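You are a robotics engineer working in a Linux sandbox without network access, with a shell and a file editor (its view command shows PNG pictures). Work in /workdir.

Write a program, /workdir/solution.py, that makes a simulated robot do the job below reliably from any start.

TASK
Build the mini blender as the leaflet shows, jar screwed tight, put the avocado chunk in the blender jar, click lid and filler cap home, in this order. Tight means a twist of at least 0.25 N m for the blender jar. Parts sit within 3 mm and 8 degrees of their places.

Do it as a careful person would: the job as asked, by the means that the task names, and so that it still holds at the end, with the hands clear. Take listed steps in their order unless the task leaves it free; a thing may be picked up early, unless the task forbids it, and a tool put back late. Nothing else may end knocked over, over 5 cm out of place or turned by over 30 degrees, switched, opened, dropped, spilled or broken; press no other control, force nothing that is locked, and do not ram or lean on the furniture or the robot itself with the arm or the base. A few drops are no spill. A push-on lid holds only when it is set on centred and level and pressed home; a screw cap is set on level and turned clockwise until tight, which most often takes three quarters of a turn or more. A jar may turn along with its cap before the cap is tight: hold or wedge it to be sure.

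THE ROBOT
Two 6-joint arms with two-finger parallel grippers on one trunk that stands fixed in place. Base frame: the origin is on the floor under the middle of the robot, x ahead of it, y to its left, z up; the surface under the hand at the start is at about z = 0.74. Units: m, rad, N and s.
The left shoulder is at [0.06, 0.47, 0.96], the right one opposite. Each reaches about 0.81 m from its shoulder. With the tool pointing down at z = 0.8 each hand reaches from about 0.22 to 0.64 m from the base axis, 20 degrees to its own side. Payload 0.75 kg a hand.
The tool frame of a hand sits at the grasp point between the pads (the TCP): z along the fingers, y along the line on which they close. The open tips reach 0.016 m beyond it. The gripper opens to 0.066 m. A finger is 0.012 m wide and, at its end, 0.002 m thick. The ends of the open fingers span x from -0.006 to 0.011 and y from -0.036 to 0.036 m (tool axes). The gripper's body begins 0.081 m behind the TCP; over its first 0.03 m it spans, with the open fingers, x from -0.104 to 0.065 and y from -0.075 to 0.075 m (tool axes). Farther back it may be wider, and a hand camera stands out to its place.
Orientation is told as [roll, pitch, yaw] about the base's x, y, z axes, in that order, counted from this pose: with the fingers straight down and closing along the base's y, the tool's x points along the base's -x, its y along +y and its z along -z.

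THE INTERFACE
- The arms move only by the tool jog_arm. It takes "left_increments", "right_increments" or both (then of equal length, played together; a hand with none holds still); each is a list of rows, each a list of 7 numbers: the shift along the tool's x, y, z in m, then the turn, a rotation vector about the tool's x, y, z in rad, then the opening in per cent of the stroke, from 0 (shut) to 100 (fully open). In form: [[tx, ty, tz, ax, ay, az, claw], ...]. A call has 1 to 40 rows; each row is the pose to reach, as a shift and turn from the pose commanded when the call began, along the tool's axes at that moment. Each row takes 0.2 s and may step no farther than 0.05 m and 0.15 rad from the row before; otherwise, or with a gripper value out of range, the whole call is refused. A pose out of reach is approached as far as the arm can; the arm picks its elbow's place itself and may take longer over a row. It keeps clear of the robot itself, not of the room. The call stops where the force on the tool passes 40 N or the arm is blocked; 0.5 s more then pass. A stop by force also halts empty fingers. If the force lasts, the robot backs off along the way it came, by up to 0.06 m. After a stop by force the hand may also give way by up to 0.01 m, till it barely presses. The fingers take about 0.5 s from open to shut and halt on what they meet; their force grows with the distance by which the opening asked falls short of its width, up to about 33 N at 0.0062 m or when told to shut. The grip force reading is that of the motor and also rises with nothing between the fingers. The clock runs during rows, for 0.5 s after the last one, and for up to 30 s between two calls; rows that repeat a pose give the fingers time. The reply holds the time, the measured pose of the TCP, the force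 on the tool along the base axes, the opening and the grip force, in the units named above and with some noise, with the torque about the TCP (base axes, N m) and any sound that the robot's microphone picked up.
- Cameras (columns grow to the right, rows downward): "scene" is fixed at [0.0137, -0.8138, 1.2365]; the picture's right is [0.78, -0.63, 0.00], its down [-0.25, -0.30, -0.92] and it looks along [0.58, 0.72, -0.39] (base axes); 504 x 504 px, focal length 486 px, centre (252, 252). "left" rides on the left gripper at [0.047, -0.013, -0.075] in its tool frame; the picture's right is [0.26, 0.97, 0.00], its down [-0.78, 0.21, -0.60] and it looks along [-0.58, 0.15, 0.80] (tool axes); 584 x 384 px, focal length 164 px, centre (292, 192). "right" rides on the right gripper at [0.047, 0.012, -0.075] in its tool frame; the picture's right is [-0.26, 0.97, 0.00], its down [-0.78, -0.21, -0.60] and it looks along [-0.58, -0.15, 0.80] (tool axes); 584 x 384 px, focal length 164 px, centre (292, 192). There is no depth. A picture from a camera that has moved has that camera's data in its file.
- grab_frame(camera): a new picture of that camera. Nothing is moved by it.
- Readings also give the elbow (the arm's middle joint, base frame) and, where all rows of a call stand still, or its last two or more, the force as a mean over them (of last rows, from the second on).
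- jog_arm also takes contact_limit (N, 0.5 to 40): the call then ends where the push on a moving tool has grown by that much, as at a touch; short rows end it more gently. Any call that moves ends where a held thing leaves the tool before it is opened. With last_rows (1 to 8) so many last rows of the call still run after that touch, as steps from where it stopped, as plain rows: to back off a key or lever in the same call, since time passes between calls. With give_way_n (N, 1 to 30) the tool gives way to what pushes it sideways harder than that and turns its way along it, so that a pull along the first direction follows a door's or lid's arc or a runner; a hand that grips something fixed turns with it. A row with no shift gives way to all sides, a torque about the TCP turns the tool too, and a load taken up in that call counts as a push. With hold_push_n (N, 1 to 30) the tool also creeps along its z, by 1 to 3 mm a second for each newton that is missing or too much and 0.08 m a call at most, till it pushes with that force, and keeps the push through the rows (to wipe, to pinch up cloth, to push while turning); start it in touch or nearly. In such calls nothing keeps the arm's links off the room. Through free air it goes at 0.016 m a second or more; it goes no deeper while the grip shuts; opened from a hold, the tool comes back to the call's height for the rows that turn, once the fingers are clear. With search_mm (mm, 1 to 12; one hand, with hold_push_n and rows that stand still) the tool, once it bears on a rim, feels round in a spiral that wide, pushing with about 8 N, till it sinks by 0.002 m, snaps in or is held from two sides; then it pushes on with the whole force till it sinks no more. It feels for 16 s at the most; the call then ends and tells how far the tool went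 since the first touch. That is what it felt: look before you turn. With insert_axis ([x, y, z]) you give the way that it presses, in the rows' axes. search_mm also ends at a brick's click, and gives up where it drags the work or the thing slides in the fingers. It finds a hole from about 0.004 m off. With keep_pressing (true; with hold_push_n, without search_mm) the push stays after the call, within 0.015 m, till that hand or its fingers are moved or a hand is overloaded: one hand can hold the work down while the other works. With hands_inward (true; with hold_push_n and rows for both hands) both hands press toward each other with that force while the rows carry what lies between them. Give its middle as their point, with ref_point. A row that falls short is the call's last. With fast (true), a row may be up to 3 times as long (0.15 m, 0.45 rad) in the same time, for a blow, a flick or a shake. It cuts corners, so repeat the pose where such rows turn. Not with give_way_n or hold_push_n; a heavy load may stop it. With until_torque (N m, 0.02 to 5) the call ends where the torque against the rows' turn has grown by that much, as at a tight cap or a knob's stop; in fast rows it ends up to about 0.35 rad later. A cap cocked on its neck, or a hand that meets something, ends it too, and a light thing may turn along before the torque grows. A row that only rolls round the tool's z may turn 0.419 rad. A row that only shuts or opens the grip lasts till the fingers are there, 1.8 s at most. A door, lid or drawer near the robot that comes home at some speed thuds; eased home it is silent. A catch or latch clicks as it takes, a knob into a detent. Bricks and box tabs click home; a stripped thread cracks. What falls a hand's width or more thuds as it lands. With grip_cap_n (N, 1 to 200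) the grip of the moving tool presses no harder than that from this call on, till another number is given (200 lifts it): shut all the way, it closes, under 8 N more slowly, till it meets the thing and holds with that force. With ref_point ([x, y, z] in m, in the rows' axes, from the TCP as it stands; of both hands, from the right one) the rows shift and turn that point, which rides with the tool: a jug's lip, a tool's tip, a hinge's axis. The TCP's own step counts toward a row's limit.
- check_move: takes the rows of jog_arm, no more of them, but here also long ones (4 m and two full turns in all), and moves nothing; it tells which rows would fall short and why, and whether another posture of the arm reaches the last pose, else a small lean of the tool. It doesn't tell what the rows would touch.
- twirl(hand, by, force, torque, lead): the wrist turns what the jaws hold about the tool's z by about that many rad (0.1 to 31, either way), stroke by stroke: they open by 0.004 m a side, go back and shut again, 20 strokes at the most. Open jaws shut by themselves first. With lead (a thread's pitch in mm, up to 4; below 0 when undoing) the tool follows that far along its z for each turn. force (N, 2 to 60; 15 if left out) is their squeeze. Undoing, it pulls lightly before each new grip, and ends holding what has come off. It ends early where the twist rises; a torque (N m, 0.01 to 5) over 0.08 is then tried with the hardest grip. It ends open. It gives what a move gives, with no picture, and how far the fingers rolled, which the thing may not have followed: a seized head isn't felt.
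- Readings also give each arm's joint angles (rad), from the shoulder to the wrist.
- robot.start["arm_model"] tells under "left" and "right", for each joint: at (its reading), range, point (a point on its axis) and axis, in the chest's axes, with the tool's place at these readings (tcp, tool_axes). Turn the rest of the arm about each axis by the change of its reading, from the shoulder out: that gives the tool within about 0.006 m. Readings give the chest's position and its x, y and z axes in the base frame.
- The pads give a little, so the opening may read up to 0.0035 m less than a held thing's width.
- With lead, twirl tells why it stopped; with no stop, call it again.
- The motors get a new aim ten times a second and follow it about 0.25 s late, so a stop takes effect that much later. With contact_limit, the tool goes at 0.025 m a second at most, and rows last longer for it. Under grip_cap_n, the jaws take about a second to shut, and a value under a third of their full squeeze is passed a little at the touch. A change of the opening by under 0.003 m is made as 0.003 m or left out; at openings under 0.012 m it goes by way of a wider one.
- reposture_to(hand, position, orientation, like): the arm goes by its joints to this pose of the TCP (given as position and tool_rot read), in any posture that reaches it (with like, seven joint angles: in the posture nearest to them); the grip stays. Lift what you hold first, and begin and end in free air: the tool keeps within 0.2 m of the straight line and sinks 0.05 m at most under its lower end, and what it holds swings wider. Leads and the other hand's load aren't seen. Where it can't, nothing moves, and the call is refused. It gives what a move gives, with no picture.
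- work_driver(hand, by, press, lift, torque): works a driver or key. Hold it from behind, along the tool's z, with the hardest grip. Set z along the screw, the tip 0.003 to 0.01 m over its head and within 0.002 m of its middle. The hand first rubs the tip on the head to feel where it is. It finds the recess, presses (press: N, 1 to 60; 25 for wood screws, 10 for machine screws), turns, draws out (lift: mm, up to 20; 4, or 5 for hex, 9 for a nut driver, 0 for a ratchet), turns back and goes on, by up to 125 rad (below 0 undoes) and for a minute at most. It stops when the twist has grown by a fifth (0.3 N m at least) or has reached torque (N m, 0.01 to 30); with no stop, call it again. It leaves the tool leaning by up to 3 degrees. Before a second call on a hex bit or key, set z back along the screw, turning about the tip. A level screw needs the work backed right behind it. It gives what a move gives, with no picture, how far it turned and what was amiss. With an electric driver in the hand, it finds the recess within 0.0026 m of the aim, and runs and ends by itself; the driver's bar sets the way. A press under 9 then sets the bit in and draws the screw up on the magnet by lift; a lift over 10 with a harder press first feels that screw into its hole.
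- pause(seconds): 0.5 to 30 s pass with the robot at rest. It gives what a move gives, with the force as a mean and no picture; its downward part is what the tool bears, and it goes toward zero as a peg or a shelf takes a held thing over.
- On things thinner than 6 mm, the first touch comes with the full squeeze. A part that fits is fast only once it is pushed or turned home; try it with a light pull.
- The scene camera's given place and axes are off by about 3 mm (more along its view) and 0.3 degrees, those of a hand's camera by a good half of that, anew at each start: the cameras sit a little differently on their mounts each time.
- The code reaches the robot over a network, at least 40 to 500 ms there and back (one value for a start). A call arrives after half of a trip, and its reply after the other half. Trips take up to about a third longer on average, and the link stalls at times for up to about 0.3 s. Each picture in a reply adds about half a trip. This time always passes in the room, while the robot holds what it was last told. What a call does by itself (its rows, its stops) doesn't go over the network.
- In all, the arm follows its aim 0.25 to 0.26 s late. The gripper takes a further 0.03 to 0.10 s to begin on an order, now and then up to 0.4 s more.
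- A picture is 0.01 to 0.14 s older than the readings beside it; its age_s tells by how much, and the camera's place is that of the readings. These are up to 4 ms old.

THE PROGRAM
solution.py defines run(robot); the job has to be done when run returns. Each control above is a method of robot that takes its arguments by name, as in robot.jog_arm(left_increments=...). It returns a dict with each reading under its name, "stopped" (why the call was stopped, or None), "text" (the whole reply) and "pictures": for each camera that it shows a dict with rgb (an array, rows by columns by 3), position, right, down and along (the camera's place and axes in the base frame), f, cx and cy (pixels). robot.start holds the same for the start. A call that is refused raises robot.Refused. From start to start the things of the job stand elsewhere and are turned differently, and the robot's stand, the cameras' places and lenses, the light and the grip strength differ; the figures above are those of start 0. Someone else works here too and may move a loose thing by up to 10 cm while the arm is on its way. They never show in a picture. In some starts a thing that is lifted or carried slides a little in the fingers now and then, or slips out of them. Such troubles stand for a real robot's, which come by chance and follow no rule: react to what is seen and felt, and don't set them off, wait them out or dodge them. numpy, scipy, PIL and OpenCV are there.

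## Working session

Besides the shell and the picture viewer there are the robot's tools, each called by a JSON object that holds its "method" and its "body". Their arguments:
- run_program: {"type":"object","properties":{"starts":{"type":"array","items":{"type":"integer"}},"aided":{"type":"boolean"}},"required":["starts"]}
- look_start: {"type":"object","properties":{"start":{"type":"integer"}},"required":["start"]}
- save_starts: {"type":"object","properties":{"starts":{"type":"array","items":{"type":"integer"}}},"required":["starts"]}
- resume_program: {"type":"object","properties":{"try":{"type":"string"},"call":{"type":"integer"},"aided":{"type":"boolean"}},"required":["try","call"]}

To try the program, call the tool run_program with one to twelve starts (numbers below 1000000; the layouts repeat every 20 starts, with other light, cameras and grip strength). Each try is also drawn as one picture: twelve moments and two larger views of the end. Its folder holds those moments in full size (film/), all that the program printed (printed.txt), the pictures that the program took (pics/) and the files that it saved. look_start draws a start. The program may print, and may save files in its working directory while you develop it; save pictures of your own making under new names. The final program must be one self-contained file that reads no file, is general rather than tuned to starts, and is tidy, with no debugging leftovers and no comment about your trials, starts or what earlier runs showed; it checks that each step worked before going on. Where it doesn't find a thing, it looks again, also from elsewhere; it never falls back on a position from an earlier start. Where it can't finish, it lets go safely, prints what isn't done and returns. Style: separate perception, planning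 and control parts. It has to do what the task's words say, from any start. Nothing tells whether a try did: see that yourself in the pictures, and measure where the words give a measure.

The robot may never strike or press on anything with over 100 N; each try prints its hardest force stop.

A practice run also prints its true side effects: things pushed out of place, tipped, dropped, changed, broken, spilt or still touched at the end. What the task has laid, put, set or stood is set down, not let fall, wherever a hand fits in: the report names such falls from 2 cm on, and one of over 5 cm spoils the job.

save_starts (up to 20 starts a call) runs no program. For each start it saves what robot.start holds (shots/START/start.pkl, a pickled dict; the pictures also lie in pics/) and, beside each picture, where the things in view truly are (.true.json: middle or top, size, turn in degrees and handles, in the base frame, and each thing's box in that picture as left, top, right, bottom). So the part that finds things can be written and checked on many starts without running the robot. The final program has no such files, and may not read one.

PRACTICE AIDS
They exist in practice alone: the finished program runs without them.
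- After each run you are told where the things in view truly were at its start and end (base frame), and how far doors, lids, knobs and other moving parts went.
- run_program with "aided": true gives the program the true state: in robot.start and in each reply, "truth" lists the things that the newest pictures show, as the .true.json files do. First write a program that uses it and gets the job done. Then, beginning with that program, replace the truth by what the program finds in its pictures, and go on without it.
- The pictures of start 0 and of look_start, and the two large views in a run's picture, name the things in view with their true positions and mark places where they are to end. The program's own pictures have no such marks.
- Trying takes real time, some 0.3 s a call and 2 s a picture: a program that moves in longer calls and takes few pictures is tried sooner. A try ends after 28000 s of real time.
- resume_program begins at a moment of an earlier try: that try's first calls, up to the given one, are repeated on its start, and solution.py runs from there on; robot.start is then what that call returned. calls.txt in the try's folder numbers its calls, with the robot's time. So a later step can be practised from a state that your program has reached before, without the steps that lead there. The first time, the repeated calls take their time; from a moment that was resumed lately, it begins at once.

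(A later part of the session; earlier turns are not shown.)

```bash
cd /workdir && cat src/d_models.py src/e_scene.py
```

```text
# ======================================================================================
# Perception: what the things look like (mm; each stands on the origin of its own frame)
# ======================================================================================

def finger_strokes(width):
    """The straight stretches of the fingers' outline, in the tool's axes."""
    edges = [((8.5, 3.85, 13.1), (16.9, 20.6, -27.4), (1, 1, 0), 30),
             ((-3.33, 0.65, 11.0), (-22.4, 5.85, -42.2), (-1, -1, 0), 40),
             ((5.3, 0.22, 15.9), (0.6, 0.14, 15.7), (0, -1, 1), 4)]
    shift = np.array([0, width / 2 / MM, 0])
    return [Stroke((start + shift) * side, (end + shift) * side, out * side, "dark", count)
            for side in np.array([(1, 1, 1), (1, -1, 1)]) for start, end, out, count in edges]


class Model:
    """A kind of thing.

    It has a shape to see, marks to search for, a size (radius and height), and a turn after which it looks alike
    (none if it is round). Its body is what a hand may meet: what is opaque of its shape, and any unseen solids.
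    """

    def __init__(self, name, shape, marks, size, period=0.0, unseen=()):
        self.name, self.shape, self.marks, self.period = name, shape, marks, period * DEG
        self.radius, self.height = np.array(size) * MM
        self.opaque = [solid for solid in shape if solid.opaque]
        self.body = [*self.opaque, *unseen]
        self.corners = np.vstack([solid.corners() for solid in self.body])

    @property
    def yaws(self):
        return np.arange(0, self.period, 1.6 * MM / self.radius + 5 * DEG) if self.period else [0.0]


def block(half, low, high, tone, at, yaw=0.0, side=None, **options):
    """A small box whose top face has the tone."""
    return Solid([(0, low, None), (0.3, low, side), (0.3, high, tone), (0, high, None)], np.subtract(half, 0.3),
                 (*at, 0), yaw, creases=() if side else (2,), **options)


def tray(tone, rim):
    shape = Solid([(13.5, 4, tone), (15, rim, tone), (12, rim, None), (0, 4, None)], (120, 100), spacing=4,
                  opaque=False)
    wall = Solid([(11, 0, None), (15, 0, None), (15, rim, None), (11, rim, None)], (120, 100), spacing=8)
    return Model(tone + " tray", [shape], [Mark(15, rim, tone, (120, 100))], (180, rim), 180, [wall])


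TRAYS = [tray("blue", 13.0), tray("pink", 11.0)]
TRAY_HALF = np.array([0.135, 0.115])
KNOB_SHAFT = -79.0
SPOKES = [(11 * np.array([np.cos(k * np.pi / 2), np.sin(k * np.pi / 2)]), k * np.pi / 2) for k in range(4)]

BASE = Model("blender base", [
    Solid([(0, 0, None), (59.7, 0, "dark"), (59.7, 11.6, "dark"), (57.3, 11.61, "lime"), (56.8, 20, "lime"),
           (54.1, 36, "lime"), (51, 52, "lime"), (43.6, 70.4, "dark"), (41, 72, "dark"), (37.9, 72.01, "dark"),
           (37.9, 83.3, "dark"), (32, 83.3, "light"), (30.3, 81.6, None), (30.3, 72.6, "light"), (0, 72.6, None)],
          creases=(3, 7, 12, 13), spacing=2.5),
    Solid([(0, 1, None), (13.4, 1, "lime"), (13.4, 24.9, "lime"), (0, 24.9, None)], (17.35, 13.1), (-70.75, 0, 0),
          spacing=2)],
    [Mark(43.6, 70.4, "unlime"), Mark(13.4, 24.9, "lime", (17.35, 13.1), (-70.75, 0))],
    (60, 84), 360)
COUPLING = Model("drive coupling", [
    Solid([(3.45, 0, None), (14, 0, "dark"), (14, 11, "dark"), (8, 11, "light"), (3.45, 11, None)], creases=(4,))],
    [Mark(14, 9, "dark"), Mark(3.45, 11, "dark", weight=0.3)], (14, 14))
KNOB = Model("speed knob", [
    Solid([(0, 0, None), (13.65, 0, None), (13.65, 16.3, "any"), (0, 16.3, None)], creases=(2,)),
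    block((1.55, 6.2), 16.3, 16.6, "red", (0, 7.4), spacing=0.8, opaque=False)],
    [Mark(13.65, 16.3, "any"), Mark(0.3, 16.6, "red", (1.25, 5.9), (0, 7.4))], (14, 16.5), 360)
COLLAR = Model("jar collar", [
    Solid([(17.25, 18, None), (26.4, 18, None), (26.4, 0, None), (29.5, 0, None), (29.5, 34.3, "dark"),
           (26.4, 34.3, None), (26.4, 20.2, "dark"), (17.25, 20.2, None)], creases=(4,), spacing=2),
    *[block((3.8, 4.4), 0, 11, "dark", (0, 32.35 * side), side="dark") for side in (1, -1)]],
    [Mark(29.5, 34.3, "dark"), Mark(17.25, 20.2, "light", weight=0.4),
     *[Mark(0.5, 11, "dark", (3.3, 3.9), (0, 32.35 * side), weight=0.15) for side in (1, -1)]],
    (30, 35), 180)
PLATE = Model("spindle plate", [
    Solid([(0, 0, None), (25.3, 0, None), (25.3, 7, "any"), (7.4, 7, None), (7.4, 16, "any"),
           (2.3, 16, None), (2.3, 26.5, "any"), (0, 26.5, None)], creases=(2, 3), spacing=1.5)],
    [Mark(25.3, 7, "any"), Mark(7.4, 12, "any", weight=0.5)], (25, 26.5))
RING = Model("sealing ring", [
    Solid([(19.45, 0, None), (24.95, 0, None), (24.95, 5.5, "red"), (19.45, 5.5, None)], spacing=2)],
    [Mark(24.95, 5, "red"), Mark(19.45, 5, "blue")], (25, 5.5))
BEATER = Model("beater", [
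    Solid([(0, 0, None), (6.8, 0, "any"), (6.8, 12, "any"), (4.9, 16, "any"), (0, 16, None)], creases=(2, 3),
          spacing=1),
    *[block((5.85, 1.8), 1, 4.3, "light", at, yaw, spacing=1) for at, yaw in SPOKES]],
    [Mark(6.6, 15, "light"), *[Mark(0.3, 4.3, "light", (5.2, 1.6), at, yaw, 0.5) for at, yaw in SPOKES]],
    (17.5, 16), 90)
HANDLE = [(0, 33, 45.4), (0, 58.3, 52.6), (0, 60, 95.8), (0, 38, 99)]
JAR = Model("blender jar", [
    Hoop(27.1, 3.5, "glass"), Hoop(22.3, 2, "glass", False), Hoop(36.8, 109.5, "glass", count=120),
    *[Tube(start, end, 4.75, "lime") for start, end in zip(HANDLE, HANDLE[1:])]],
    [Mark(36.8, 109.5, "glass"), Mark(27.1, 3.5, "glass", weight=0.5), Mark(4.7, 98, "lime", (0, 9), (0, 50))],
    (37, 110), 360, [Solid([(22, 0, None), (27, 0, None), (36.8, 110, None), (33.3, 110, None)], spacing=4)])
AVOCADO = Model("avocado chunk", [
    Solid([(0, 0, None), (9, 1, "lime"), (13.5, 5, "lime"), (15, 11, "lime"), (14, 17.5, "lime"), (11, 22.5, "lime"),
           (6, 26, "lime"), (0, 27, None)], (0, 4))],
    [Mark(14.5, 14, "lime", (0, 4))], (19, 27), 180)
LID = Model("jar lid", [
    Solid([(12.5, 0, None), (33, 0, None), (33, 6, None), (38.3, 6, "dark"), (38.3, 9.2, "dark"), (19.15, 9.2, None),
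           (19.15, 22.8, "any"), (15.5, 22.8, "any"), (12.5, 22.8, None)], creases=(8,), spacing=2)],
    [Mark(38.3, 9.2, "dark"), Mark(12.5, 22.8, "any", weight=0.3)], (38.5, 23))
CAP = Model("filler cap", [
    Solid([(0, 0, None), (14.9, 0, None), (14.9, 18.6, "yellow"), (0, 18.6, None)], creases=(2,))],
    [Mark(15, 17, "yellow")], (15, 20))


# ======================================================================================
# Perception: the work place
# ======================================================================================

def level_floor(points):
    return np.full(np.shape(points)[:-1], TABLE_Z)


def find_trays(view):
    """Rough poses of the two trays in the picture of the fixed camera."""
    poses = []
    for model, side in zip(TRAYS, (1, -1)):
        found = search([view], model.marks, np.array([0.45, 0.22 * side]), 0.25, level_floor,
                       np.arange(-45, 46, 3) * DEG, 5 * MM, 1)
        if not found:
            raise Setback(f"the {model.name} is not in sight")
        poses.append(found[0][1])
    return poses


def calibrate(arms, pictures, trays, reaches):
    """Fits joint offsets, camera mounts, the robot's stand and the trays' poses to the trays' and fingers' outlines."""
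    own = [0.01, 0.008, 0.008, 0.04, 0.04, 0.06] + [2.5 * MM] * 3 + [0.2 * DEG] * 3
    spreads = own * len(arms) + [8 * MM, 8 * MM, 2 * DEG] * len(trays) + [5 * MM, 0.6 * DEG, 0.6 * DEG]

    def chain(values, arm):
        stand = nudged(frame(TABLE_Z * UP), np.r_[0, 0, values[-3:], 0]) @ frame(-TABLE_Z * UP)
        return arm.chain.adjusted(stand, values[12 * arms.index(arm):][:6])

    def mount(values, arm):
        return nudged(arm.mount, values[12 * arms.index(arm) + 6:][:6])

    def tray_pose(values, k):
        x, y, yaw = values[12 * len(arms) + 3 * k:][:3]
        return nudged(trays[k], np.array([x, y, 0, 0, 0, yaw]))

    def tray_sighting(picture, k):
        return Sighting(picture, TRAYS[k].shape, lambda values: inverse(
            chain(values, picture.arm).pose(picture.joints) @ mount(values, picture.arm)) @ tray_pose(values, k))

    def finger_sighting(picture):
        return Sighting(picture, finger_strokes(picture.width), lambda values: inverse(mount(values, picture.arm)),
                        masked=False, jitter=(0.1 * MM, 0.02 * DEG))

    sightings = [tray_sighting(picture, k) for picture in pictures for k in range(len(trays))]
    for arm in arms:
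        sightings += [finger_sighting(picture) for picture in pictures if picture.arm is arm][:3]
    fit = Fit(sightings, spreads, reaches)
    poses = [tray_pose(fit.values, k) for k in range(len(trays))]
    for arm in arms:
        arm.chain, arm.mount = chain(fit.values, arm), mount(fit.values, arm)
    for picture in pictures:
        picture.hide_hand()
    return poses, fit.support()


class Bench:
    """Where the trays and the things are believed to be: loose ones in the room, fitted ones on the base."""

    def __init__(self, trays):
        self.trays = trays
        self.loose = {}
        self.fitted = {}  # the seats of the things on the base
        self.sitting = {}  # where on its seat each was last seen

    def things(self):
        base = self.loose.get(BASE)
        fitted = {} if base is None else {model: base @ pose for model, pose in self.fitted.items()}
        return {**self.loose, **fitted}

    def placed(self, but=()):
        """The things and the trays with their poses."""
        return [(model, pose) for model, pose in [*self.things().items(), *zip(TRAYS, self.trays)] if model not in but]

    def room(self, points, but=()):
        """How far each of the points is from the things, up to the margin of a solid."""
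        gaps = np.full(points.shape[:-1], Solid.MARGIN)
        for model, pose in self.placed(but):
            corners = carry(pose, model.corners)
            near = np.all((points > corners.min(0) - Solid.MARGIN) & (points < corners.max(0) + Solid.MARGIN), axis=-1)
            local = carry(inverse(pose), points[near])
            gaps[near] = np.min([gaps[near], *[solid.distance(local) for solid in model.body]], axis=0)
        return gaps

    def inset(self, points):
        """How far inside the rim of a tray the points lie."""
        points = np.asarray(points)[..., :2]
        return np.max([np.min(TRAY_HALF - np.abs((points - tray[:2, 3]) @ tray[:2, :2]), axis=-1)
                       for tray in self.trays], axis=0)

    def floor(self, points):
        return np.where(self.inset(points) > 0, TRAY_Z, TABLE_Z)


WIDE = (12, 8, 4, 2.5, 1.5)
NARROW = (6, 4, 2.5, 1.5)


def measure(model, pose, pictures, spreads=(3 * MM, 0.7 * MM, 0.3 * DEG), reaches=NARROW):
    """The pose near the given one that fits the pictures, and the share of the outline that shows there."""
    shift, lift, lean = spreads
    sightings = [Sighting(picture, model.shape, lambda values, view=inverse(picture.pose): view @ nudged(pose, values))
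                 for picture in pictures]
    fit = Fit(sightings, (shift, shift, lift, lean, lean, (8 if model.period else 0.01) * DEG), reaches)
    return nudged(pose, fit.values), fit.support()


def measure_pinched(model, grip, pinch, picture):
    """The pose, in the tool's axes, of a thing that may have swung about a pinch, and the share of it that shows."""
    def pose(values):
        return swung(pinch, values[3:]) @ grip @ frame(values[:3])

    view = inverse(picture.arm.mount)
    sighting = Sighting(picture, model.shape, lambda values: view @ pose(values), jitter=(0.1 * MM, 0.02 * DEG))
    fit = Fit([sighting], (MM, MM, 0.3 * MM, 2 * DEG, 2 * DEG, 2 * DEG))
    return pose(fit.values), fit.support()


def measure_slide(imprint, picture, pinch, slide, swing_cost):
    """How far a held thing has sunk in the fingers and swung about their pinch, near what was last believed."""
    down = unit(-picture.tool[2, :3] * (1, 0, 1))
    steps = np.array([(sink, swing) for sink in np.arange(-6, 9.1, 0.5) for swing in range(-12, 13)])
    slides = slide + steps * (MM, DEG)
    motions = [frame(sink * down) @ swung(pinch, (0, swing, 0)) for sink, swing in slides]
    best = np.argmax(imprint.likeness(picture, motions) - np.abs(steps) @ (0.008, swing_cost))
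    return slides[best], motions[best]


def measure_stack(bench, model, pictures, play=(0.8 * MM, 0.3 * MM, 0.3 * DEG), reaches=NARROW):
    """Fits the base and a thing that sits on it with some play.

    Gives the base's pose, the thing's pose on it, the share of all outlines that shows, and that of the thing's.
    """
    base, poses = bench.loose[BASE], {BASE: np.eye(4), **bench.fitted}
    shift, lift, lean = play

    def own_pose(member, values):
        return nudged(poses[member], values[6:]) if member is model and member is not BASE else poses[member]

    def sighting(picture, member):
        view, back = inverse(picture.pose), inverse(poses[member])
        screens = [Screen(solid, back @ pose) for other, pose in poses.items() if other is not member
                   for solid in other.opaque]
        return Sighting(picture, member.shape, lambda values: view @ nudged(base, values[:6]) @ own_pose(member, values),
                        screens)

    own = [sighting(picture, model) for picture in pictures]
    others = [sighting(picture, member) for picture in pictures for member in (BASE, COLLAR)
              if member in poses and member is not model]
    spreads = [2.5 * MM, 2.5 * MM, 0.6 * MM, 0.2 * DEG, 0.2 * DEG, 1.5 * DEG]
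    fit = Fit(own + others, spreads + [shift, shift, lift, lean, lean, (5 if model.period else 0.01) * DEG], reaches)
    return nudged(base, fit.values[:6]), own_pose(model, fit.values), fit.support(), fit.support(own)


def greenness(picture, centre, radius):
    """The share of a level disc that looks green."""
    steps = np.linspace(-radius, radius, 15)
    offsets = np.array([(x, y, 0) for x in steps for y in steps if np.hypot(x, y) <= radius])
    colours, shown = picture.plan(centre + offsets)
    green = colours[:, 1] - colours[:, 2] > 0.2 * colours[:, 1] + 5
    return np.sum(green & shown) / max(shown.sum(), 0.5 * len(offsets))


def candidates(bench, model, pictures, centre, radius):
    """Poses near the centre, clear of the other things, at which the thing may stand; best first, with their support."""
    others, found = {other: pose for other, pose in bench.things().items() if other is not model}, []
    for _, pose in search(pictures, model.marks, centre, radius, bench.floor, model.yaws, count=6):
        if all(np.linalg.norm(place[:2, 3] - pose[:2, 3]) > other.radius + 0.5 * model.radius
               for other, place in others.items()):
            found.append(measure(model, pose, pictures))
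    return sorted(found, key=lambda candidate: -candidate[1])
```

```bash
cd /workdir && cat src/f_plan.py; cat dev/x8.py
```

```text
# ======================================================================================
# Planning: grasps and room for the hand
# ======================================================================================

TIP = np.array([2.9, 0.0, 16.0]) * MM  # the middle of the fingertips, in the tool's axes
TIP_HALF_WIDTH = 4.7 * MM
BEST_MERIT = 5.0
TILT_COST = 0.1 / DEG
RAIL_X = 0.165  # a low hand has to keep ahead of the robot's own frame
NEAREST_BASE_X = RAIL_X + 0.203


def hand_pose(point, heading, tilt, behind=0.0):
    """The pose that has the point between the fingertips, or that far behind them."""
    axes = tool_axes(heading, tilt)
    return frame(point - axes @ (TIP - behind * UP), axes)


def hand_points(width):
    """Points spread over the fingers, the camera and the gripper's body, in the tool's axes."""
    shares = np.linspace(0, 1, 12)[:, None] ** 1.5
    edges = [((7.7, 2, 16), (25, 36, -50)), ((-1.8, 2, 16), (-26, 22, -52)), ((3, 2, 16), (0, 29, -51))]
    finger = np.vstack([np.add(start, shares * np.subtract(end, start)) for start, end in edges])
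    finger = finger * MM + (0, width / 2, 0)
    body = np.reshape(np.meshgrid(np.linspace(-104, 65, 12), np.linspace(-75, 75, 11), -81), (3, -1)).T
    camera = np.reshape(np.meshgrid((35, 55, 75), np.linspace(-35, 35, 5), (-66, -90)), (3, -1)).T
    return np.vstack([finger, finger * (1, -1, 1), body * MM, camera * MM])


def bearing(arm, point):
    """The heading from the arm's shoulder to a point."""
    return np.arctan2(point[1] - arm.chain.shoulder[1], point[0] - arm.chain.shoulder[0])


def distance(arm, point):
    return np.linalg.norm(point[:2] - arm.chain.shoulder[:2])


def merits(arm, poses, width, bench, but, hover=45 * MM):
    """How well poses suit the arm: room for the hand, reach to spare, and a wrist near the middle of its roll."""
    spare = LONGEST_STRETCH - np.array([max(arm.chain.stretch(pose), arm.chain.stretch(raised(pose, hover)))
                                        for pose in poses])
    roll = np.abs([wrap(yaw_of(pose @ frame(axes=FINGERS_DOWN)) - bearing(arm, pose[:3, 3])) for pose in poses])
    local = hand_points(width)
    points = np.array([carry(pose, local) for pose in poses])
    gap = bench.room(points, but).min(1)
    fit = (spare > 4 * MM) & (roll < 155 * DEG) & (gap > 0) & (points[..., 0].min(1) > RAIL_X)
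    fit &= points[:, local[:, 2] < -0.06, 2].min(1) > TRAY_Z + 6 * MM
    return np.where(fit, 4 * np.minimum(gap / (8 * MM), 1) + np.minimum(spare / (15 * MM), 1) - 0.3 * roll, -np.inf)


def outstretched(arm, point, roll=0.0, tilt=0.0):
    """The pose at the point, rolled about the fingers, that leans outward no more than the reach demands."""
    for lean in np.arange(tilt, 60 * DEG, 5 * DEG):
        pose = frame(point, tool_axes(bearing(arm, point), lean) @ turn((0, 0, -roll)))
        if arm.chain.stretch(pose) < LONGEST_STRETCH - 8 * MM and arm.chain.posture(pose) is not None:
            return pose
    return None


def mouth_tilt(arm, mouth):
    """The least tilt at which the fingertips reach a point a little above the jar's mouth."""
    for tilt in np.arange(0, 50) * DEG:
        pose = hand_pose(mouth, bearing(arm, mouth), tilt, -20 * MM)
        if arm.chain.stretch(pose) < LONGEST_STRETCH - 3 * MM:
            return tilt
    return np.inf


class Part:
    """How a thing is taken and fitted (mm).

    It sits at `seat` in the base's frame, on its `host`. Of its `entry`, the first height above the seat is where it
    may first touch, and below the second it has gone in. The fingers come with the `opening` and hold it `tip` above
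    its foot, where it is as wide as `width`. A push fit has a `pad`, the opening and height at which the fingertips
    bear on its top. A keyed part fits only at its own turn.
    """

    squeeze = 200
    closing = 0.0

    def __init__(self, model, host, seat, entry, opening, tip, width, pad=None, keyed=False):
        self.model, self.host, self.seat = model, host, np.array(seat) * MM
        self.entry, self.entered = np.array(entry) * MM
        self.opening, self.tip, self.width = opening * MM, tip * MM, width * MM
        self.pad = pad and np.array(pad) * MM
        self.keyed = keyed
        self.spins = np.arange(0, 2 * np.pi - 0.01, model.period if keyed else 15 * DEG)

    @property
    def load(self):
        return self.width - 7 * MM, self.width + 4 * MM

    @property
    def release(self):
        return min(self.width + 10 * MM, STROKE)

    @property
    def pinch(self):
        """The middle of what the pads hold, in the tool's axes."""
        return TIP - min((self.model.height - self.tip) / 2, 11 * MM) * UP

    def grasps(self, heading, tilt):
        """Poses of the hand in the thing's frame."""
        behind = 4 * MM
        height = self.tip + behind * np.cos(tilt) + TIP_HALF_WIDTH * np.sin(tilt)
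        return [hand_pose(height * UP, heading, tilt, behind)]

    def settled(self, grip):
        """The thing's pose in the tool's axes once the fingers have centred it."""
        grip = grip.copy()
        grip[1, 3] = 0
        return grip

    def seat_pose(self, bench):
        """Where it is to sit: upright, and in line with its host as that was last seen."""
        base = bench.loose[BASE]
        point = np.r_[carry(base, self.seat)[:2], TABLE_Z + self.seat[2]]
        if self.host is not BASE:
            top = carry(base @ bench.sitting.get(self.host, bench.fitted[self.host]), self.host.height * UP)
            point[:2] = top[:2]
        return upright(*point, yaw_of(base))


class RingPart(Part):
    """A soft ring, held from inside by fingers that spread."""

    closing = 33.5 * MM

    @property
    def load(self):
        return self.width - 4 * MM, self.closing - MM

    @property
    def release(self):
        return self.opening


class JarPart(Part):
    """A jar too wide for the hand, pinched by its slanting wall."""

    SLANT = 4.7 * DEG
    WALL = 34.8 * MM  # the radius of the wall's middle at the rim

    @property
    def load(self):
        return 0.4 * MM, 8 * MM

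    @property
    def release(self):
        return 18 * MM

    def grasps(self, heading, tilt):
        depth = (self.model.height - self.tip) / 2
        along = np.array([np.cos(heading), np.sin(heading), 0])
        poses = []
        for side in (1, -1):
            outward = side * np.cross(UP, along)
            if outward[1] < np.cos(50 * DEG):
                point = (self.tip + depth) * UP + (self.WALL - depth * np.tan(self.SLANT)) * outward
                poses.append(frame(point, turn(-side * self.SLANT * along)) @ hand_pose(0, heading, tilt, depth))
        return poses

    def settled(self, grip):
        return grip


class ChunkPart(Part):
    """Soft food, held gently by its long sides."""

    squeeze = 4

    @property
    def load(self):
        return 18 * MM, 40 * MM

    def grasps(self, heading, tilt):
        return super().grasps(heading, tilt) if abs(np.cos(heading)) < np.sin(16 * DEG) else []


PARTS = [
    Part(COUPLING, BASE, (0, 0, 72), (11, 9), 46, 3.5, 27, pad=(18, 14)),
    Part(KNOB, BASE, (KNOB_SHAFT, 0, 25.7), (9, 5), 46, 3, 28.6, pad=(12, 16.3), keyed=True),
    Part(COLLAR, BASE, (0, 0, 72), (12, 4), 66, 16, 58.1, keyed=True),
    Part(PLATE, COLLAR, (0, 0, 86.5), (21, 3), 32, 8.5, 13.4),
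    RingPart(RING, COLLAR, (0, 0, 93), (14, 4), 24, 0.8, 30),
    Part(BEATER, PLATE, (0, 0, 105), (10, 9), 32, 5.5, 12.7, pad=(5, 16)),
]
JAR_PART = JarPart(JAR, COLLAR, (0, 0, 103), (18, 2.3), 24, 88, 2.9)
CHUNK_PART = ChunkPart(AVOCADO, JAR, (0, 0, 121), (87, 0), 52, 9, 28)
TOP_PARTS = [
    Part(LID, JAR, (0, 0, 201), (8, 4.5), 58, 11, 38.9, pad=(54, 9.2)),
    Part(CAP, LID, (0, 0, 217.5), (7.5, 4.5), 48, 10, 28.3, pad=(12, 20)),
]
TIGHT_SEAT = 98 * MM  # how high the jar's foot is once it is screwed down


def grasp_options(arms, bench, part):
    """Ways to take a loose thing, best first: their worth, the arm and the hand's pose."""
    pose, options = bench.loose[part.model], []
    for arm in arms:
        ahead = bearing(arm, pose[:3, 3]) - yaw_of(pose)
        tilts, hands = zip(*[(tilt, pose @ hand) for heading in ahead + np.arange(-150, 151, 10) * DEG
                             for tilt in np.arange(0, 46, 3) * DEG for hand in part.grasps(heading, tilt)])
        worths = merits(arm, hands, part.opening, bench, [part.model]) - TILT_COST * np.array(tilts)
        options += [(worth, arm, hand) for worth, hand in zip(worths, hands) if worth > -np.inf]
    return sorted(options, key=lambda option: -option[0])


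def plan_fitting(arms, bench, part):
    """The arm, the hand's pose to take the thing and its turn on the seat, such that both ends suit the arm."""
    seat = part.seat_pose(bench)
    but = [part.model, *bench.fitted] + [BASE] * (part.model is not KNOB)
    best, plan = -np.inf, None
    for worth, arm, hand in grasp_options(arms, bench, part):
        if worth + BEST_MERIT <= best:
            break
        ends = [seat @ upright(0, 0, 0, spin) @ inverse(bench.loose[part.model]) @ hand for spin in part.spins]
        totals = worth + merits(arm, ends, part.release, bench, but, part.entry + 25 * MM)
        k = totals.argmax()
        if totals[k] > best and all(arm.chain.posture(pose) is not None for pose in (hand, ends[k])):
            best, plan = totals[k], (arm, hand, part.spins[k])
    if plan is None:
        raise Setback("no arm can both take it and fit it")
    return plan


def plan_filling(arms, bench, part, mouth):
    """The arm and the hand's pose to take the chunk, favouring the arm that dips more steeply into the jar."""
    costs = {arm: 2 * TILT_COST * mouth_tilt(arm, mouth) for arm in arms}
    options = sorted(grasp_options(arms, bench, part), key=lambda option: costs[option[1]] - option[0])
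    for _, arm, hand in options:
        if costs[arm] < np.inf and arm.chain.posture(hand) is not None:
            return arm, hand
    raise Setback("no arm can both take it and reach the jar")


def strain(arms, point):
    """By how much a place for the base is too far for upright work: low for the left arm, high for the right."""
    return max(distance(arms[0], point) - 0.57, distance(arms[1], point) - 0.545)


def work_place(arms, bench):
    """The place that the arms reach best among those to which the base slides freely, or None if it is there."""
    base = bench.loose[BASE]
    outline = BASE.corners[BASE.corners[:, 2] < 13 * MM][::2]

    def leeway(pose):
        points = carry(pose, outline)
        return min(-bench.inset(points).max(), bench.room(points, [BASE, *bench.fitted, *TRAYS]).min() - MM)

    nearest = max(bench.trays[0][0, 3] - TRAY_HALF[0] + 50 * MM, NEAREST_BASE_X)  # the table reaches as far as the tray
    places = [upright(x, base[1, 3] + y, base[2, 3]) for x in nearest + np.arange(0, 0.12, 0.01)
              for y in np.arange(-0.1, 0.1, 0.005)]
    needed = min(leeway(base) - MM, 10 * MM)
    for place in sorted(places, key=lambda place: strain(arms, place[:3, 3])):
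        if strain(arms, place[:3, 3]) > strain(arms, base[:3, 3]) - 15 * MM:
            break
        step = twist_between(base, place)
        if all(leeway(nudged(base, share * step)) >= needed for share in np.linspace(0.1, 1, 10)):
            return place
    return None


def housing_grasp(base, tilt):
    """The hand's pose to hold the base by the housing of its knob."""
    return base @ hand_pose(np.array([-80, 0, 8]) * MM, 0.0, tilt)


def plan_drag(arms, bench, place):
    """The arm and its tilt to draw the base to a place."""
    for tilt in np.arange(15, 60, 5) * DEG:
        poses = [raised(housing_grasp(base, tilt), lift) for base in (bench.loose[BASE], place) for lift in (0, 0.06)]
        arm = min(arms, key=lambda arm: max(arm.chain.stretch(pose) for pose in poses))
        if all(arm.chain.stretch(pose) < LONGEST_STRETCH - 8 * MM for pose in poses):
            return arm, tilt
    raise Setback("no arm reaches the base")


def passing_height(bench, start, end, hang):
    """How high the tool has to be on its way for all that hangs below it to pass over the things."""
    corners = np.vstack([UP * TABLE_Z] + [carry(pose, model.corners) for model, pose in bench.things().items()])
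    way = end[:2] - start[:2]
    shares = np.clip((corners[:, :2] - start[:2]) @ way / max(way @ way, 1e-9), 0, 1)
    aside = np.linalg.norm(corners[:, :2] - start[:2] - np.outer(shares, way), axis=1)
    return corners[aside < 0.13, 2].max(initial=TABLE_Z + 45 * MM) + hang + 20 * MM
import pickle
def glide(self,target,point,gain,band,log):
    way=0
    for _ in range(12):
        error=carry(target,point)-carry(self.pose,point)
        outward=unit((self.pose[:3,3]-self.chain.shoulder)*(1,1,0)); across=np.cross(UP,outward)
        log.append((error@outward,error@across,error[2]))
        if error[2]>-0.7*MM: break
        step=min(3.5*MM,max(-error[2],1.5*MM)); aside=error@across
        new=np.sign(aside) if abs(aside)>0.4*MM else 0
        shift=np.clip(gain*error@outward,-0.3*step,0.3*step)*outward+(abs(new)*gain*aside+(new-way)*band)*across-step*UP; way=new
        self.play([self.told.solve(frame(shift)@self.told.pose(self.aim),self.aim)]*2)
def run(robot):
    out=[]
    for side,P,tilt,pt in (('left',(0.367,-0.039,0.90),9,(0,0,0.02)),('right',(0.368,-0.03,0.96),5,(0,0.03,0.1)),('right',(0.368,0.06,0.96),24,(0.04,0.03,0.09))):
        a=Arm(robot,side); a._read(robot.pause(seconds=0.5)); a.anchor()
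        T=outstretched(a,np.array(P)+0.03*UP,0,tilt*DEG); a.swing(T); T=raised(T,-0.03); pt=np.array(pt)
        for gain,band in ((0.7,0.7e-3),(0.4,0.7e-3),(0.7,0.0),(0.7,0.7e-3),(0.4,0.7e-3),(0.7,0.0)):
            a.move(raised(T,0.03)); a.move(raised(T,0.018),8*MM); log=[]; glide(a,T,pt,gain,band,log); out.append((side,gain,band,log))
        a.swing(frame(a.chain.shoulder+(0.27,0,0.02),FINGERS_DOWN))
    pickle.dump(out,open('out.pkl','wb'))
```

```bash
cd /workdir && cat dev/x_log.py dev/x_aid.py dev/build.py dev/logs.py dev/n.sh dev/ed.py; ls; ls runs 2>/dev/null | head -80
```

```text
import pickle, time, traceback
np.set_printoptions(precision=1,suppress=True,linewidth=200)
NAMES={'drive coupling':COUPLING,'speed knob':KNOB,'jar collar':COLLAR,'spindle plate':PLATE,'sealing ring':RING,'blunt beater':BEATER,'jar lid':LID,'filler cap':CAP,'mini blender base':BASE,'blender jar':JAR,'avocado chunk':AVOCADO}
TNAME={m:n for n,m in NAMES.items()}; MODELS={m.name:m for m in NAMES.values()}
LOG=dict(pics=[],calls=[],meas=[],cps=[]); TRUTH={}; TAG=['']; JOB=[None]; LINES=[]; SHIFT={}
_print=print
def note(*a): LINES.append('[%d] '%(JOB[0].robot.n if JOB[0] else 0)+' '.join(str(x) for x in a))
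def print(*a): _print('[%d]'%(JOB[0].robot.n if JOB[0] else 0),*a); note('!!',*a)
def truth_of(rep): return {t['name']:t for t in rep.get('truth',[]) if 'centre' in t}
class Proxy:
    def __init__(s,robot,start=None,n=0): s._r=robot; s.start=start or robot.start; s.n=n; s.Refused=robot.Refused; TRUTH.update(truth_of(s.start)); TRUTH.update(truth_of(robot.start))
    def __getattr__(s,k):
        f=getattr(s._r,k)
        def g(**kw):
            s.n+=1; rep=f(**kw); new=truth_of(rep); j=JOB[0]
            for n,t in new.items():
                if n in NAMES and n in TRUTH and not(n=='mini blender base' and j.busy and j.busy.claw==0 and not j.hold) and not(j.hold and j.hold.part.model is NAMES[n]) and NAMES[n] not in j.bench.fitted and np.linalg.norm(np.subtract(t['centre'],TRUTH[n]['centre']))>0.004: note('MOVED',n,TRUTH[n]['centre'],'->',t['centre'],'yaw',TRUTH[n]['yaw'],t['yaw'],'tilt',t['tilt'])
            TRUTH.update(new)
            LOG['calls'].append((s.n,TAG[0],k,kw,{a:b for a,b in rep.items() if a not in('pictures','truth')}))
            if rep.get('stopped'): note('stopped: %s'%str(rep['stopped'])[:150])
            for l in rep['text'].split('\n'):
                if 'heard' in l.lower(): note(l[:100])
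            s.last=rep; return rep
        return g
def arm_state(a): return dict(chain=dict(a.chain.__dict__),mount=a.mount,trim=a.trim.copy(),aim=a.aim,claw=a.claw,clicks=a.clicks,reply={k:v for k,v in a.reply.items() if k not in('pictures','truth')})
def set_state(a,s):
    a.chain=copy.copy(a.chain); a.chain.__dict__.update(s['chain']); a.mount=s['mount']; a.trim=s['trim']; a.aim=s['aim']; a.claw=s['claw']; a.clicks=s['clicks']; a._read(s['reply'])
def bench_state(b): return dict(trays=b.trays,loose={m.name:p.copy() for m,p in b.loose.items()},fitted={m.name:p.copy() for m,p in b.fitted.items()})
def true_pose(m):
    n=TNAME[m]; b=JOB[0].bench
    if n not in TRUTH or not b.trays: return None
    t=TRUTH[n]; shift=SHIFT.setdefault(0,b.trays[0][:2,3]-TRUTH['blue drying tray']['centre'][:2]); z=t['centre'][2]-t['size'][2]/2; f=b.floor(np.array(t['centre']))
    return upright(*(shift+t['centre'][:2]),f if abs(z-f)<2*MM else z,(t['yaw']+90)*DEG)@frame((0.021*(m is BASE),-0.016*(m is JAR),0))
def terr(m,P):
    T=true_pose(m)
    if T is None: return ''
    return 'err %s'%(1000*(P[:3,3]-T[:3,3]))+(' %.0f'%(wrap(yaw_of(P)-yaw_of(T),m.period)/DEG) if m.period else '')+' tilt %.0f/%s'%(lean_of(P)/DEG,TRUTH[TNAME[m]]['tilt'])
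def wrapf(owner,name,after):
    f=owner[name] if isinstance(owner,dict) else getattr(owner,name)
    def g(*a,**k):
        r=f(*a,**k); after(r,*a,**k); return r
    owner.__setitem__(name,g) if isinstance(owner,dict) else setattr(owner,name,g)
def _look(p,a):
    d=dict(a.robot.last['pictures'][a.side]); d['rgb']=np.asarray(d['rgb'],np.uint8); j=JOB[0]; p.index=len(LOG['pics'])
    LOG['pics'].append(dict(n=a.robot.n,tag=TAG[0],side=a.side,data=d,arm=arm_state(a),truth=dict(TRUTH),bench=bench_state(j.bench),hold=j.hold and (j.hold.part.model.name,j.hold.grip.copy())))
wrapf(Arm,'look',_look); G=globals(); QUIET=[0]
wrapf(G,'calibrate',lambda r,*a: note('cal %.2f'%r[1]))
def _m(r,m,pose,pics,*a,**k):
    if k.get('reaches')==WIDE: note('see #%d'%pics[-1].index,m.name,'%.2f'%r[1],1000*twist_between(pose,r[0])[:3],terr(m,r[0]))
wrapf(G,'measure',_m)
wrapf(G,'candidates',lambda r,b,m,pics,c,rad: note('cand #%d'%pics[-1].index,m.name,' '.join('%.2f'%s for _,s in r[:3]),terr(m,r[0][0]) if r else ''))
def _h(r,h,*a,**k):
    if abs(h.slide[0])>1.1*MM or abs(h.slide[1])>1.1*DEG: note('slide #%d'%r.index,h.slide/(MM,DEG),'w%.1f'%(1000*r.width),terr(h.part.model,h.pose))
wrapf(Hold,'look',_h)
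wrapf(G,'measure_pinched',lambda r,m,grip,pinch,p: note('pinched #%d %.2f'%(p.index,r[1]),twist_between(grip,r[0])/np.repeat((MM,DEG),3),terr(m,p.tool@r[0])))
wrapf(Job,'has_entered',lambda r,j: note('entered',r,1000*(j.hold.pose[:3,3]-j.hold.part.seat_pose(j.bench)[:3,3]),terr(j.hold.part.model,j.hold.pose)))
wrapf(G,'measure_stack',lambda r,b,m,pics,*a,**k: note('stack #%d'%pics[-1].index,m.name,'%.2f %.2f'%r[2:],1000*twist_between(b.loose[BASE],r[0])[:3],'on',1000*r[1][:3,3],terr(m,r[0]@r[1])))
wrapf(G,'greenness',lambda r,*a: note('green %.2f'%r))
wrapf(G,'work_place',lambda r,arms,b: r is None or note('place',1000*r[:3,3],'from',1000*b.loose[BASE][:3,3]))
def _p(r,arms,b,part,*a):
    note('plan',r[0].side,'tilt %.0f roll %.0f'%((np.pi-lean_of(r[1]))/DEG,wrap(yaw_of(r[1]@frame(axes=FINGERS_DOWN))-bearing(r[0],r[1][:3,3]))/DEG),'room %.0f'%(1000*b.room(carry(r[1],hand_points(part.opening)),[part.model]).min()),np.array(r[2:])/DEG)
wrapf(G,'plan_fitting',_p); wrapf(G,'plan_filling',_p)
wrapf(Arm,'lower',lambda r,a,T: JOB[0].hold or note('lower',1000*twist_between(T,a.pose)[:3],'F%.0f w%.1f'%(a.force[2],1000*a.width)))
wrapf(Arm,'press',lambda r,a,f: f==5 or note('press %d z %.1f F%.0f'%(f,1000*(carry(a.pose,TIP)[2]-TABLE_Z),a.force[2])))
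wrapf(Arm,'haul',lambda r,a,T: note('haul err',1000*twist_between(T,a.pose)[:3]))
wrapf(Arm,'settle',lambda r,a,T,*k: r or note('unsettled',1000*twist_between(T,a.pose)[:3]))
_tw=Arm.twist.fget; TW=[]
Arm.twist=property(lambda a:(TW.append(round(float(_tw(a)),2)),TW[-1])[1])
wrapf(Job,'tighten',lambda r,j: note('twists',len(TW),TW[-8:],'max early',max(TW[:-6] or [0])))
_attempt=Job.attempt
def attempt(j,name,step):
    TAG[0]=name.split()[-1] if name[0]=='F' else name.split()[0]; note('=====',name,'t=%.0f'%max(a.reply['time_s'] for a in j.arms))
    LOG['cps'].append(dict(name=name,n=j.robot.n,arms=[arm_state(a) for a in j.arms],bench=bench_state(j.bench),busy=j.busy and j.busy.side,truth=dict(TRUTH)))
    return _attempt(j,name,step)
Job.attempt=attempt
RESUME=None; HOOKS=[]
def run(robot):
    if RESUME:
        L=pickle.load(open('/workdir/runs/%s/log.pkl'%RESUME[0],'rb')); c=[c for c in L['cps'] if c['n']==RESUME[1]][0]; TRUTH.update(c['truth'])
        j=JOB[0]=Job(Proxy(robot,L['start'],c['n'])); TRUTH.update(c['truth'])
        for a,s in zip(j.arms,c['arms']): set_state(a,s)
        b=j.bench; b.trays=c['bench']['trays']; b.loose={MODELS[k]:p for k,p in c['bench']['loose'].items()}; b.fitted={MODELS[k]:p for k,p in c['bench']['fitted'].items()}
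        j.busy=next((a for a in j.arms if a.side==c['busy']),None); steps=j.steps(); k=[n for n,_ in steps].index(c['name']); j.steps=lambda: steps[k:k+(RESUME[2] if len(RESUME)>2 else 99)]
    else: j=JOB[0]=Job(Proxy(robot))
    t0=time.process_time()
    try: j.work()
    except Exception: _print(traceback.format_exc()[-700:])
    finally:
        note('cpu %.0f'%(time.process_time()-t0)); LOG['start']=j.robot.start; pickle.dump(LOG,open('log.pkl','wb')); open('notes.txt','w').write('\n'.join(LINES)+'\n')
_stock=Job.take_stock
def stock(j,pictures):
    for m in NAMES.values():
        if true_pose(m) is not None: j.bench.loose[m]=true_pose(m)
    TAG[0]='sweep'; blue=j.bench.trays[0][:3,3]
    for d in ((-0.11,0,0),(0,0,0),(0,0.12,0),(-0.11,0.12,0)): j.look_over(blue+d,0.02)
Job.take_stock=stock
def find(j,m):
    note('FIND',m.name); last=j.bench.loose.pop(m,None); TAG[0]+='?'
    if last is not None: j.look_over(last[:3,3],m.height)
    j.look_over(true_pose(m)[:3,3],m.height,60*DEG); j.bench.loose[m]=true_pose(m)
Job.find=find
import sys,glob
parts=sorted(glob.glob('/workdir/src/[a-y]_*.py'))
txt=''.join(open(p).read() for p in parts)
open('/workdir/dev/lib.py','w').write(txt)
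if len(sys.argv)>1:
    extra=''.join('\n\n'+open(p).read() for p in sys.argv[1:] if p!='final')
    open('/workdir/solution.py','w').write(txt+extra)
import sys; sys.path.insert(0,'/workdir/dev')
from lib import *; from viz import *
import pickle,glob,copy
np.set_printoptions(precision=1,suppress=True,linewidth=220)
class R: pass
def rundir(r):
    r=str(r); return sorted(glob.glob('/workdir/runs/'+(r if '_' in r else r.zfill(3)+'_*')))[0]
def load(run):
    L=pickle.load(open(rundir(run)+'/log.pkl','rb')); r=R(); r.start=L['start']; A={h:Arm(r,h) for h in('left','right')}; pics=[]
    for i,e in enumerate(L['pics']):
        a=copy.copy(A[e['side']]); s=e['arm']; a.chain=copy.copy(a.chain); a.chain.__dict__.update(s['chain']); a.mount=s['mount']; a._read(s['reply'])
        p=Picture(e['data'],a); p.tag=e['tag']; p.n=e['n']; p.truth=e['truth']; p.index=i; p.raw=e['data']['rgb']; pics.append(p)
    return L,pics
def crop(p,box=(172,92,412,292),size=480,gamma=0.6):
    im=(255*(p.raw/255.)**gamma).astype(np.uint8)[box[1]:box[3],box[0]:box[2]]; k=size/im.shape[1]
    return cv2.resize(im,None,fx=k,fy=k,interpolation=cv2.INTER_CUBIC)
if __name__=='__main__':
    L,pics=load(sys.argv[1])
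    if len(sys.argv)==2: print([(p.index,p.n,p.tag) for p in pics if p.tag!='survey'])
    else:
        idx=[int(i) for i in sys.argv[2].split(',')]; box=eval(sys.argv[3]) if len(sys.argv)>3 else (172,112,412,322)
        tile([crop(pics[i],box,500 if len(idx)>4 else 700) for i in idx],cols=3 if len(idx)>4 else 2,labels=['%d %s'%(pics[i].index,pics[i].tag) for i in idx])
#!/bin/bash
# n.sh RUN FROM TO [grep -v pattern]
awk -v a=$2 -v b=$3 '{n=substr($1,2)+0} n>=a&&n<=b' runs/$1/notes.txt | grep -v "${4:-XXXX}" | sed 's/  */ /g; s/\[ /[/g' | cut -c1-135
def sub(p,a,b):
    p='/workdir/'+p; s=open(p).read(); assert s.count(a)==1,(p,a[:60],s.count(a)); open(p,'w').write(s.replace(a,b))
def between(p,a,b,new):
    """replace from the start of a up to the start of b (or the end)"""
    p='/workdir/'+p; s=open(p).read(); assert s.count(a)==1,(p,a,s.count(a)); i=s.index(a); j=len(s) if b is None else s.index(b,i+len(a)); open(p,'w').write(s[:i]+new+s[j:])
dev
pics
runs
shots
solution.py
src
start0
002_start8
003_start0
004_start0
005_start2
006_start0
007_start0
007_start17
007_start20
007_start5
008_start0
009_start0
009_start14
010_start0
010_start14
010_start5
011_start5
012_start5
013_start0
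014_start0
015_start0
016_start0
017_start0
018_start0
019_start0
020_start0
021_start0
022_start0
023_start0
024_start0
025_start1
025_start2
025_start3
025_start4
026_start4
027_start1
027_start2
027_start4
027_start6
027_start7
027_start9
028_start10
028_start18
028_start2
028_start4
028_start7
028_start9
029_start2
030_start2
031_start2
```

View /workdir/start0/pics/000_scene.png

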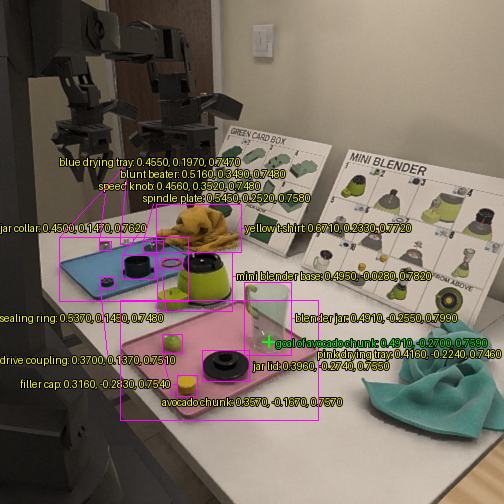

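```bash
cd /workdir && ls runs/028_start9 && dev/n.sh 028_start9 0 9999 "stack\|press \|lower" | tail -70
```

```text
calls.txt
film
film.png
log.pkl
notes.txt
pics
printed.txt
solution.py
[208] slide #45 [4. 0.] w13.4 err [2.4 0.5 0.3] tilt 0/0
[210] slide #46 [4. 0.] w13.4 err [1.9 0.4 0.3] tilt 0/0
[216] unsettled [0.6 -0.7 3.1]
[228] slide #47 [2. 0.] w13.4 err [2.1 0.1 0.8] tilt 1/0
[228] entered True [1. -0.9 1.3] err [2.1 0.1 0.8] tilt 1/0
[234] ===== Fit the sealing ring t=375
[234] plan left tilt 0 roll 0 room 11 [330.]
[237] see #49 sealing ring 1.00 [0.4 0.6 0.1] err [0.4 0.6 0.1] tilt 0/0
[260] entered True [-0.1 0.4 -0.7] err [1.7 0.2 -0.2] tilt 0/0
[266] ===== Fit the beater t=416
[266] plan left tilt 0 roll -50 room 9 [195.]
[270] see #55 beater 0.81 [-0.9 -0.4 -0. ] err [-0.9 -0.4 -0. ] 0 tilt 0/0
[295] heard: snap
[296] entered True [0.7 -0.7 0.8] err [2.5 0. 0.8] -0 tilt 0/0
[306] unsettled [0.4 -0.2 -0.1]
[317] ===== Fit the blender jar t=483
[317] plan right tilt 5 roll 4 room 12 [345.]
[321] see #61 blender jar 0.76 [2.1 2.8 0. ] err [2.1 2.8 0. ] 0 tilt 1/0
[328] pinched #63 0.63 [-0. -1.8 0.6 1.3 0.2 -0.8] err [2.6 0.9 1.2] 1 tilt 1/1
[339] unsettled [0.3 0.3 -1.5]
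[345] entered False [-0.7 0.3 5.4] err [0.4 1.6 1.4] 1 tilt 1/1
[357] slide #68 [-0.5 2. ] w2.7 err [1. 1.2 2.1] 1 tilt 1/1
[357] entered False [-0.5 -0.6 5.1] err [1. 1.2 2.1] 1 tilt 1/1
[361] pinched #69 0.67 [-0.5 -0.7 0.3 0.4 -0.2 -0.1] err [2.5 2.3 1.5] 1 tilt 0/1
[365] slide #70 [0. 7.] w2.2 err [-9.4 -0.9 5.4] -4 tilt 7/1
[371] unsettled [-0.9 -1.1 -1.4]
[377] slide #71 [-6. 11.] w2.4 err [-9.1 -2.3 8.4] -5 tilt 4/5
[377] entered False [-2.2 -3.4 15.4] err [-9.1 -2.3 8.4] -5 tilt 4/5
[381] pinched #72 0.18 [-2.1 0.2 0.6 0. -1. -1.3] err [-1.8 -1.6 8.6] -3 tilt 1/9
[391] slide #74 [-2. 1.] w2.2 err [-7.3 -2.4 10.9] -4 tilt 1/8
[391] entered False [-2.3 -0.5 18.9] err [-7.3 -2.4 10.9] -4 tilt 1/8
[399] slide #76 [-1.5 2. ] w2.2 err [-7.7 -2.3 9.2] -5 tilt 1/8
[399] entered False [0.5 1.1 18.2] err [-7.7 -2.3 9.2] -5 tilt 1/8
[403] pinched #77 0.17 [-3.1 -2.1 1.3 0.9 -2. -2.1] err [-0.3 -3.1 9.1] -4 tilt 3/10
[415] slide #79 [-3. 3.] w2.2 err [-9.8 -3.3 12.5] -5 tilt 3/8
[415] entered False [-0.5 -3.6 20.5] err [-9.8 -3.3 12.5] -5 tilt 3/8
[415] !! Fit the blender jar: it does not go in.
[423] MOVED blender jar [0.465, -0.21, 0.803] -> [0.479, -0.209, 0.799] yaw -79.0 -93.0 tilt 0
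[426] plan right tilt 5 roll 4 room 12 [345.]
[429] see #80 blender jar 0.04 [2.2 3.1 0.1] err [-12.4 -1.4 0.1] 9 tilt 0/0
[429] FIND blender jar
[433] plan right tilt 5 roll -6 room 12 [345.]
[435] see #83 blender jar 0.77 [3. 2.8 -0.2] err [3. 2.8 -0.2] 1 tilt 0/0
[445] pinched #85 0.62 [-0.4 -2.7 0.5 1.6 -0.2 0.5] err [3.8 1.7 0.8] 1 tilt 1/2
[456] unsettled [-0.5 -0.4 0.2]
[464] slide #88 [-1.5 0. ] w2.7 err [0.6 0.8 0.9] 1 tilt 0/1
[464] entered True [1. -1. 1.9] err [0.6 0.8 0.9] 1 tilt 0/1
[470] ===== Screw the jar tight t=691
[484] unsettled [0.6 -0.2 5.4]
[521] unsettled [0.9 -0.3 2.9]
[555] twists 35 [0.04, 0.05, 0.07, 0.05, 0.18, 0.26, 0.41, 0.54] max early 0.07
[555] ===== Put the avocado chunk in t=819
[555] plan right tilt 0 roll 70 room 11 []
[561] see #92 avocado chunk 0.46 [1.5 -2.2 -0.2] err [0.5 -2.2 -0.2] -12 tilt 0/0
[577] MOVED avocado chunk [0.374, 0.003, 0.923] -> [0.382, 0.009, 0.873] yaw 66.0 80.0 tilt 45
[580] green 0.80
[580] ===== Fit the jar lid t=871
[580] plan right tilt 9 roll 0 room 12 [30.]
[583] see #96 jar lid 0.78 [1.9 -0.2 0.2] err [1.9 -0.2 0.2] tilt 0/0
[600] unsettled [-0.4 -0.6 -1.2]
[609] heard: snap
[610] entered True [0.6 0.6 -0.1] err [1.6 -0.1 -0.6] tilt 1/0
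[627] ===== Fit the filler cap t=937
[627] plan right tilt 12 roll -40 room 12 [60.]
[630] see #102 filler cap 0.94 [1.9 -0.7 -0.1] err [1.9 -0.7 -0.1] tilt 0/0
[652] heard: snap
[653] entered True [-0.3 0.7 -1.2] err [2. 1.6 -1.7] tilt 0/0
[671] ===== Clear the hands t=999
[673] !! The job is done.
[673] cpu 44
```

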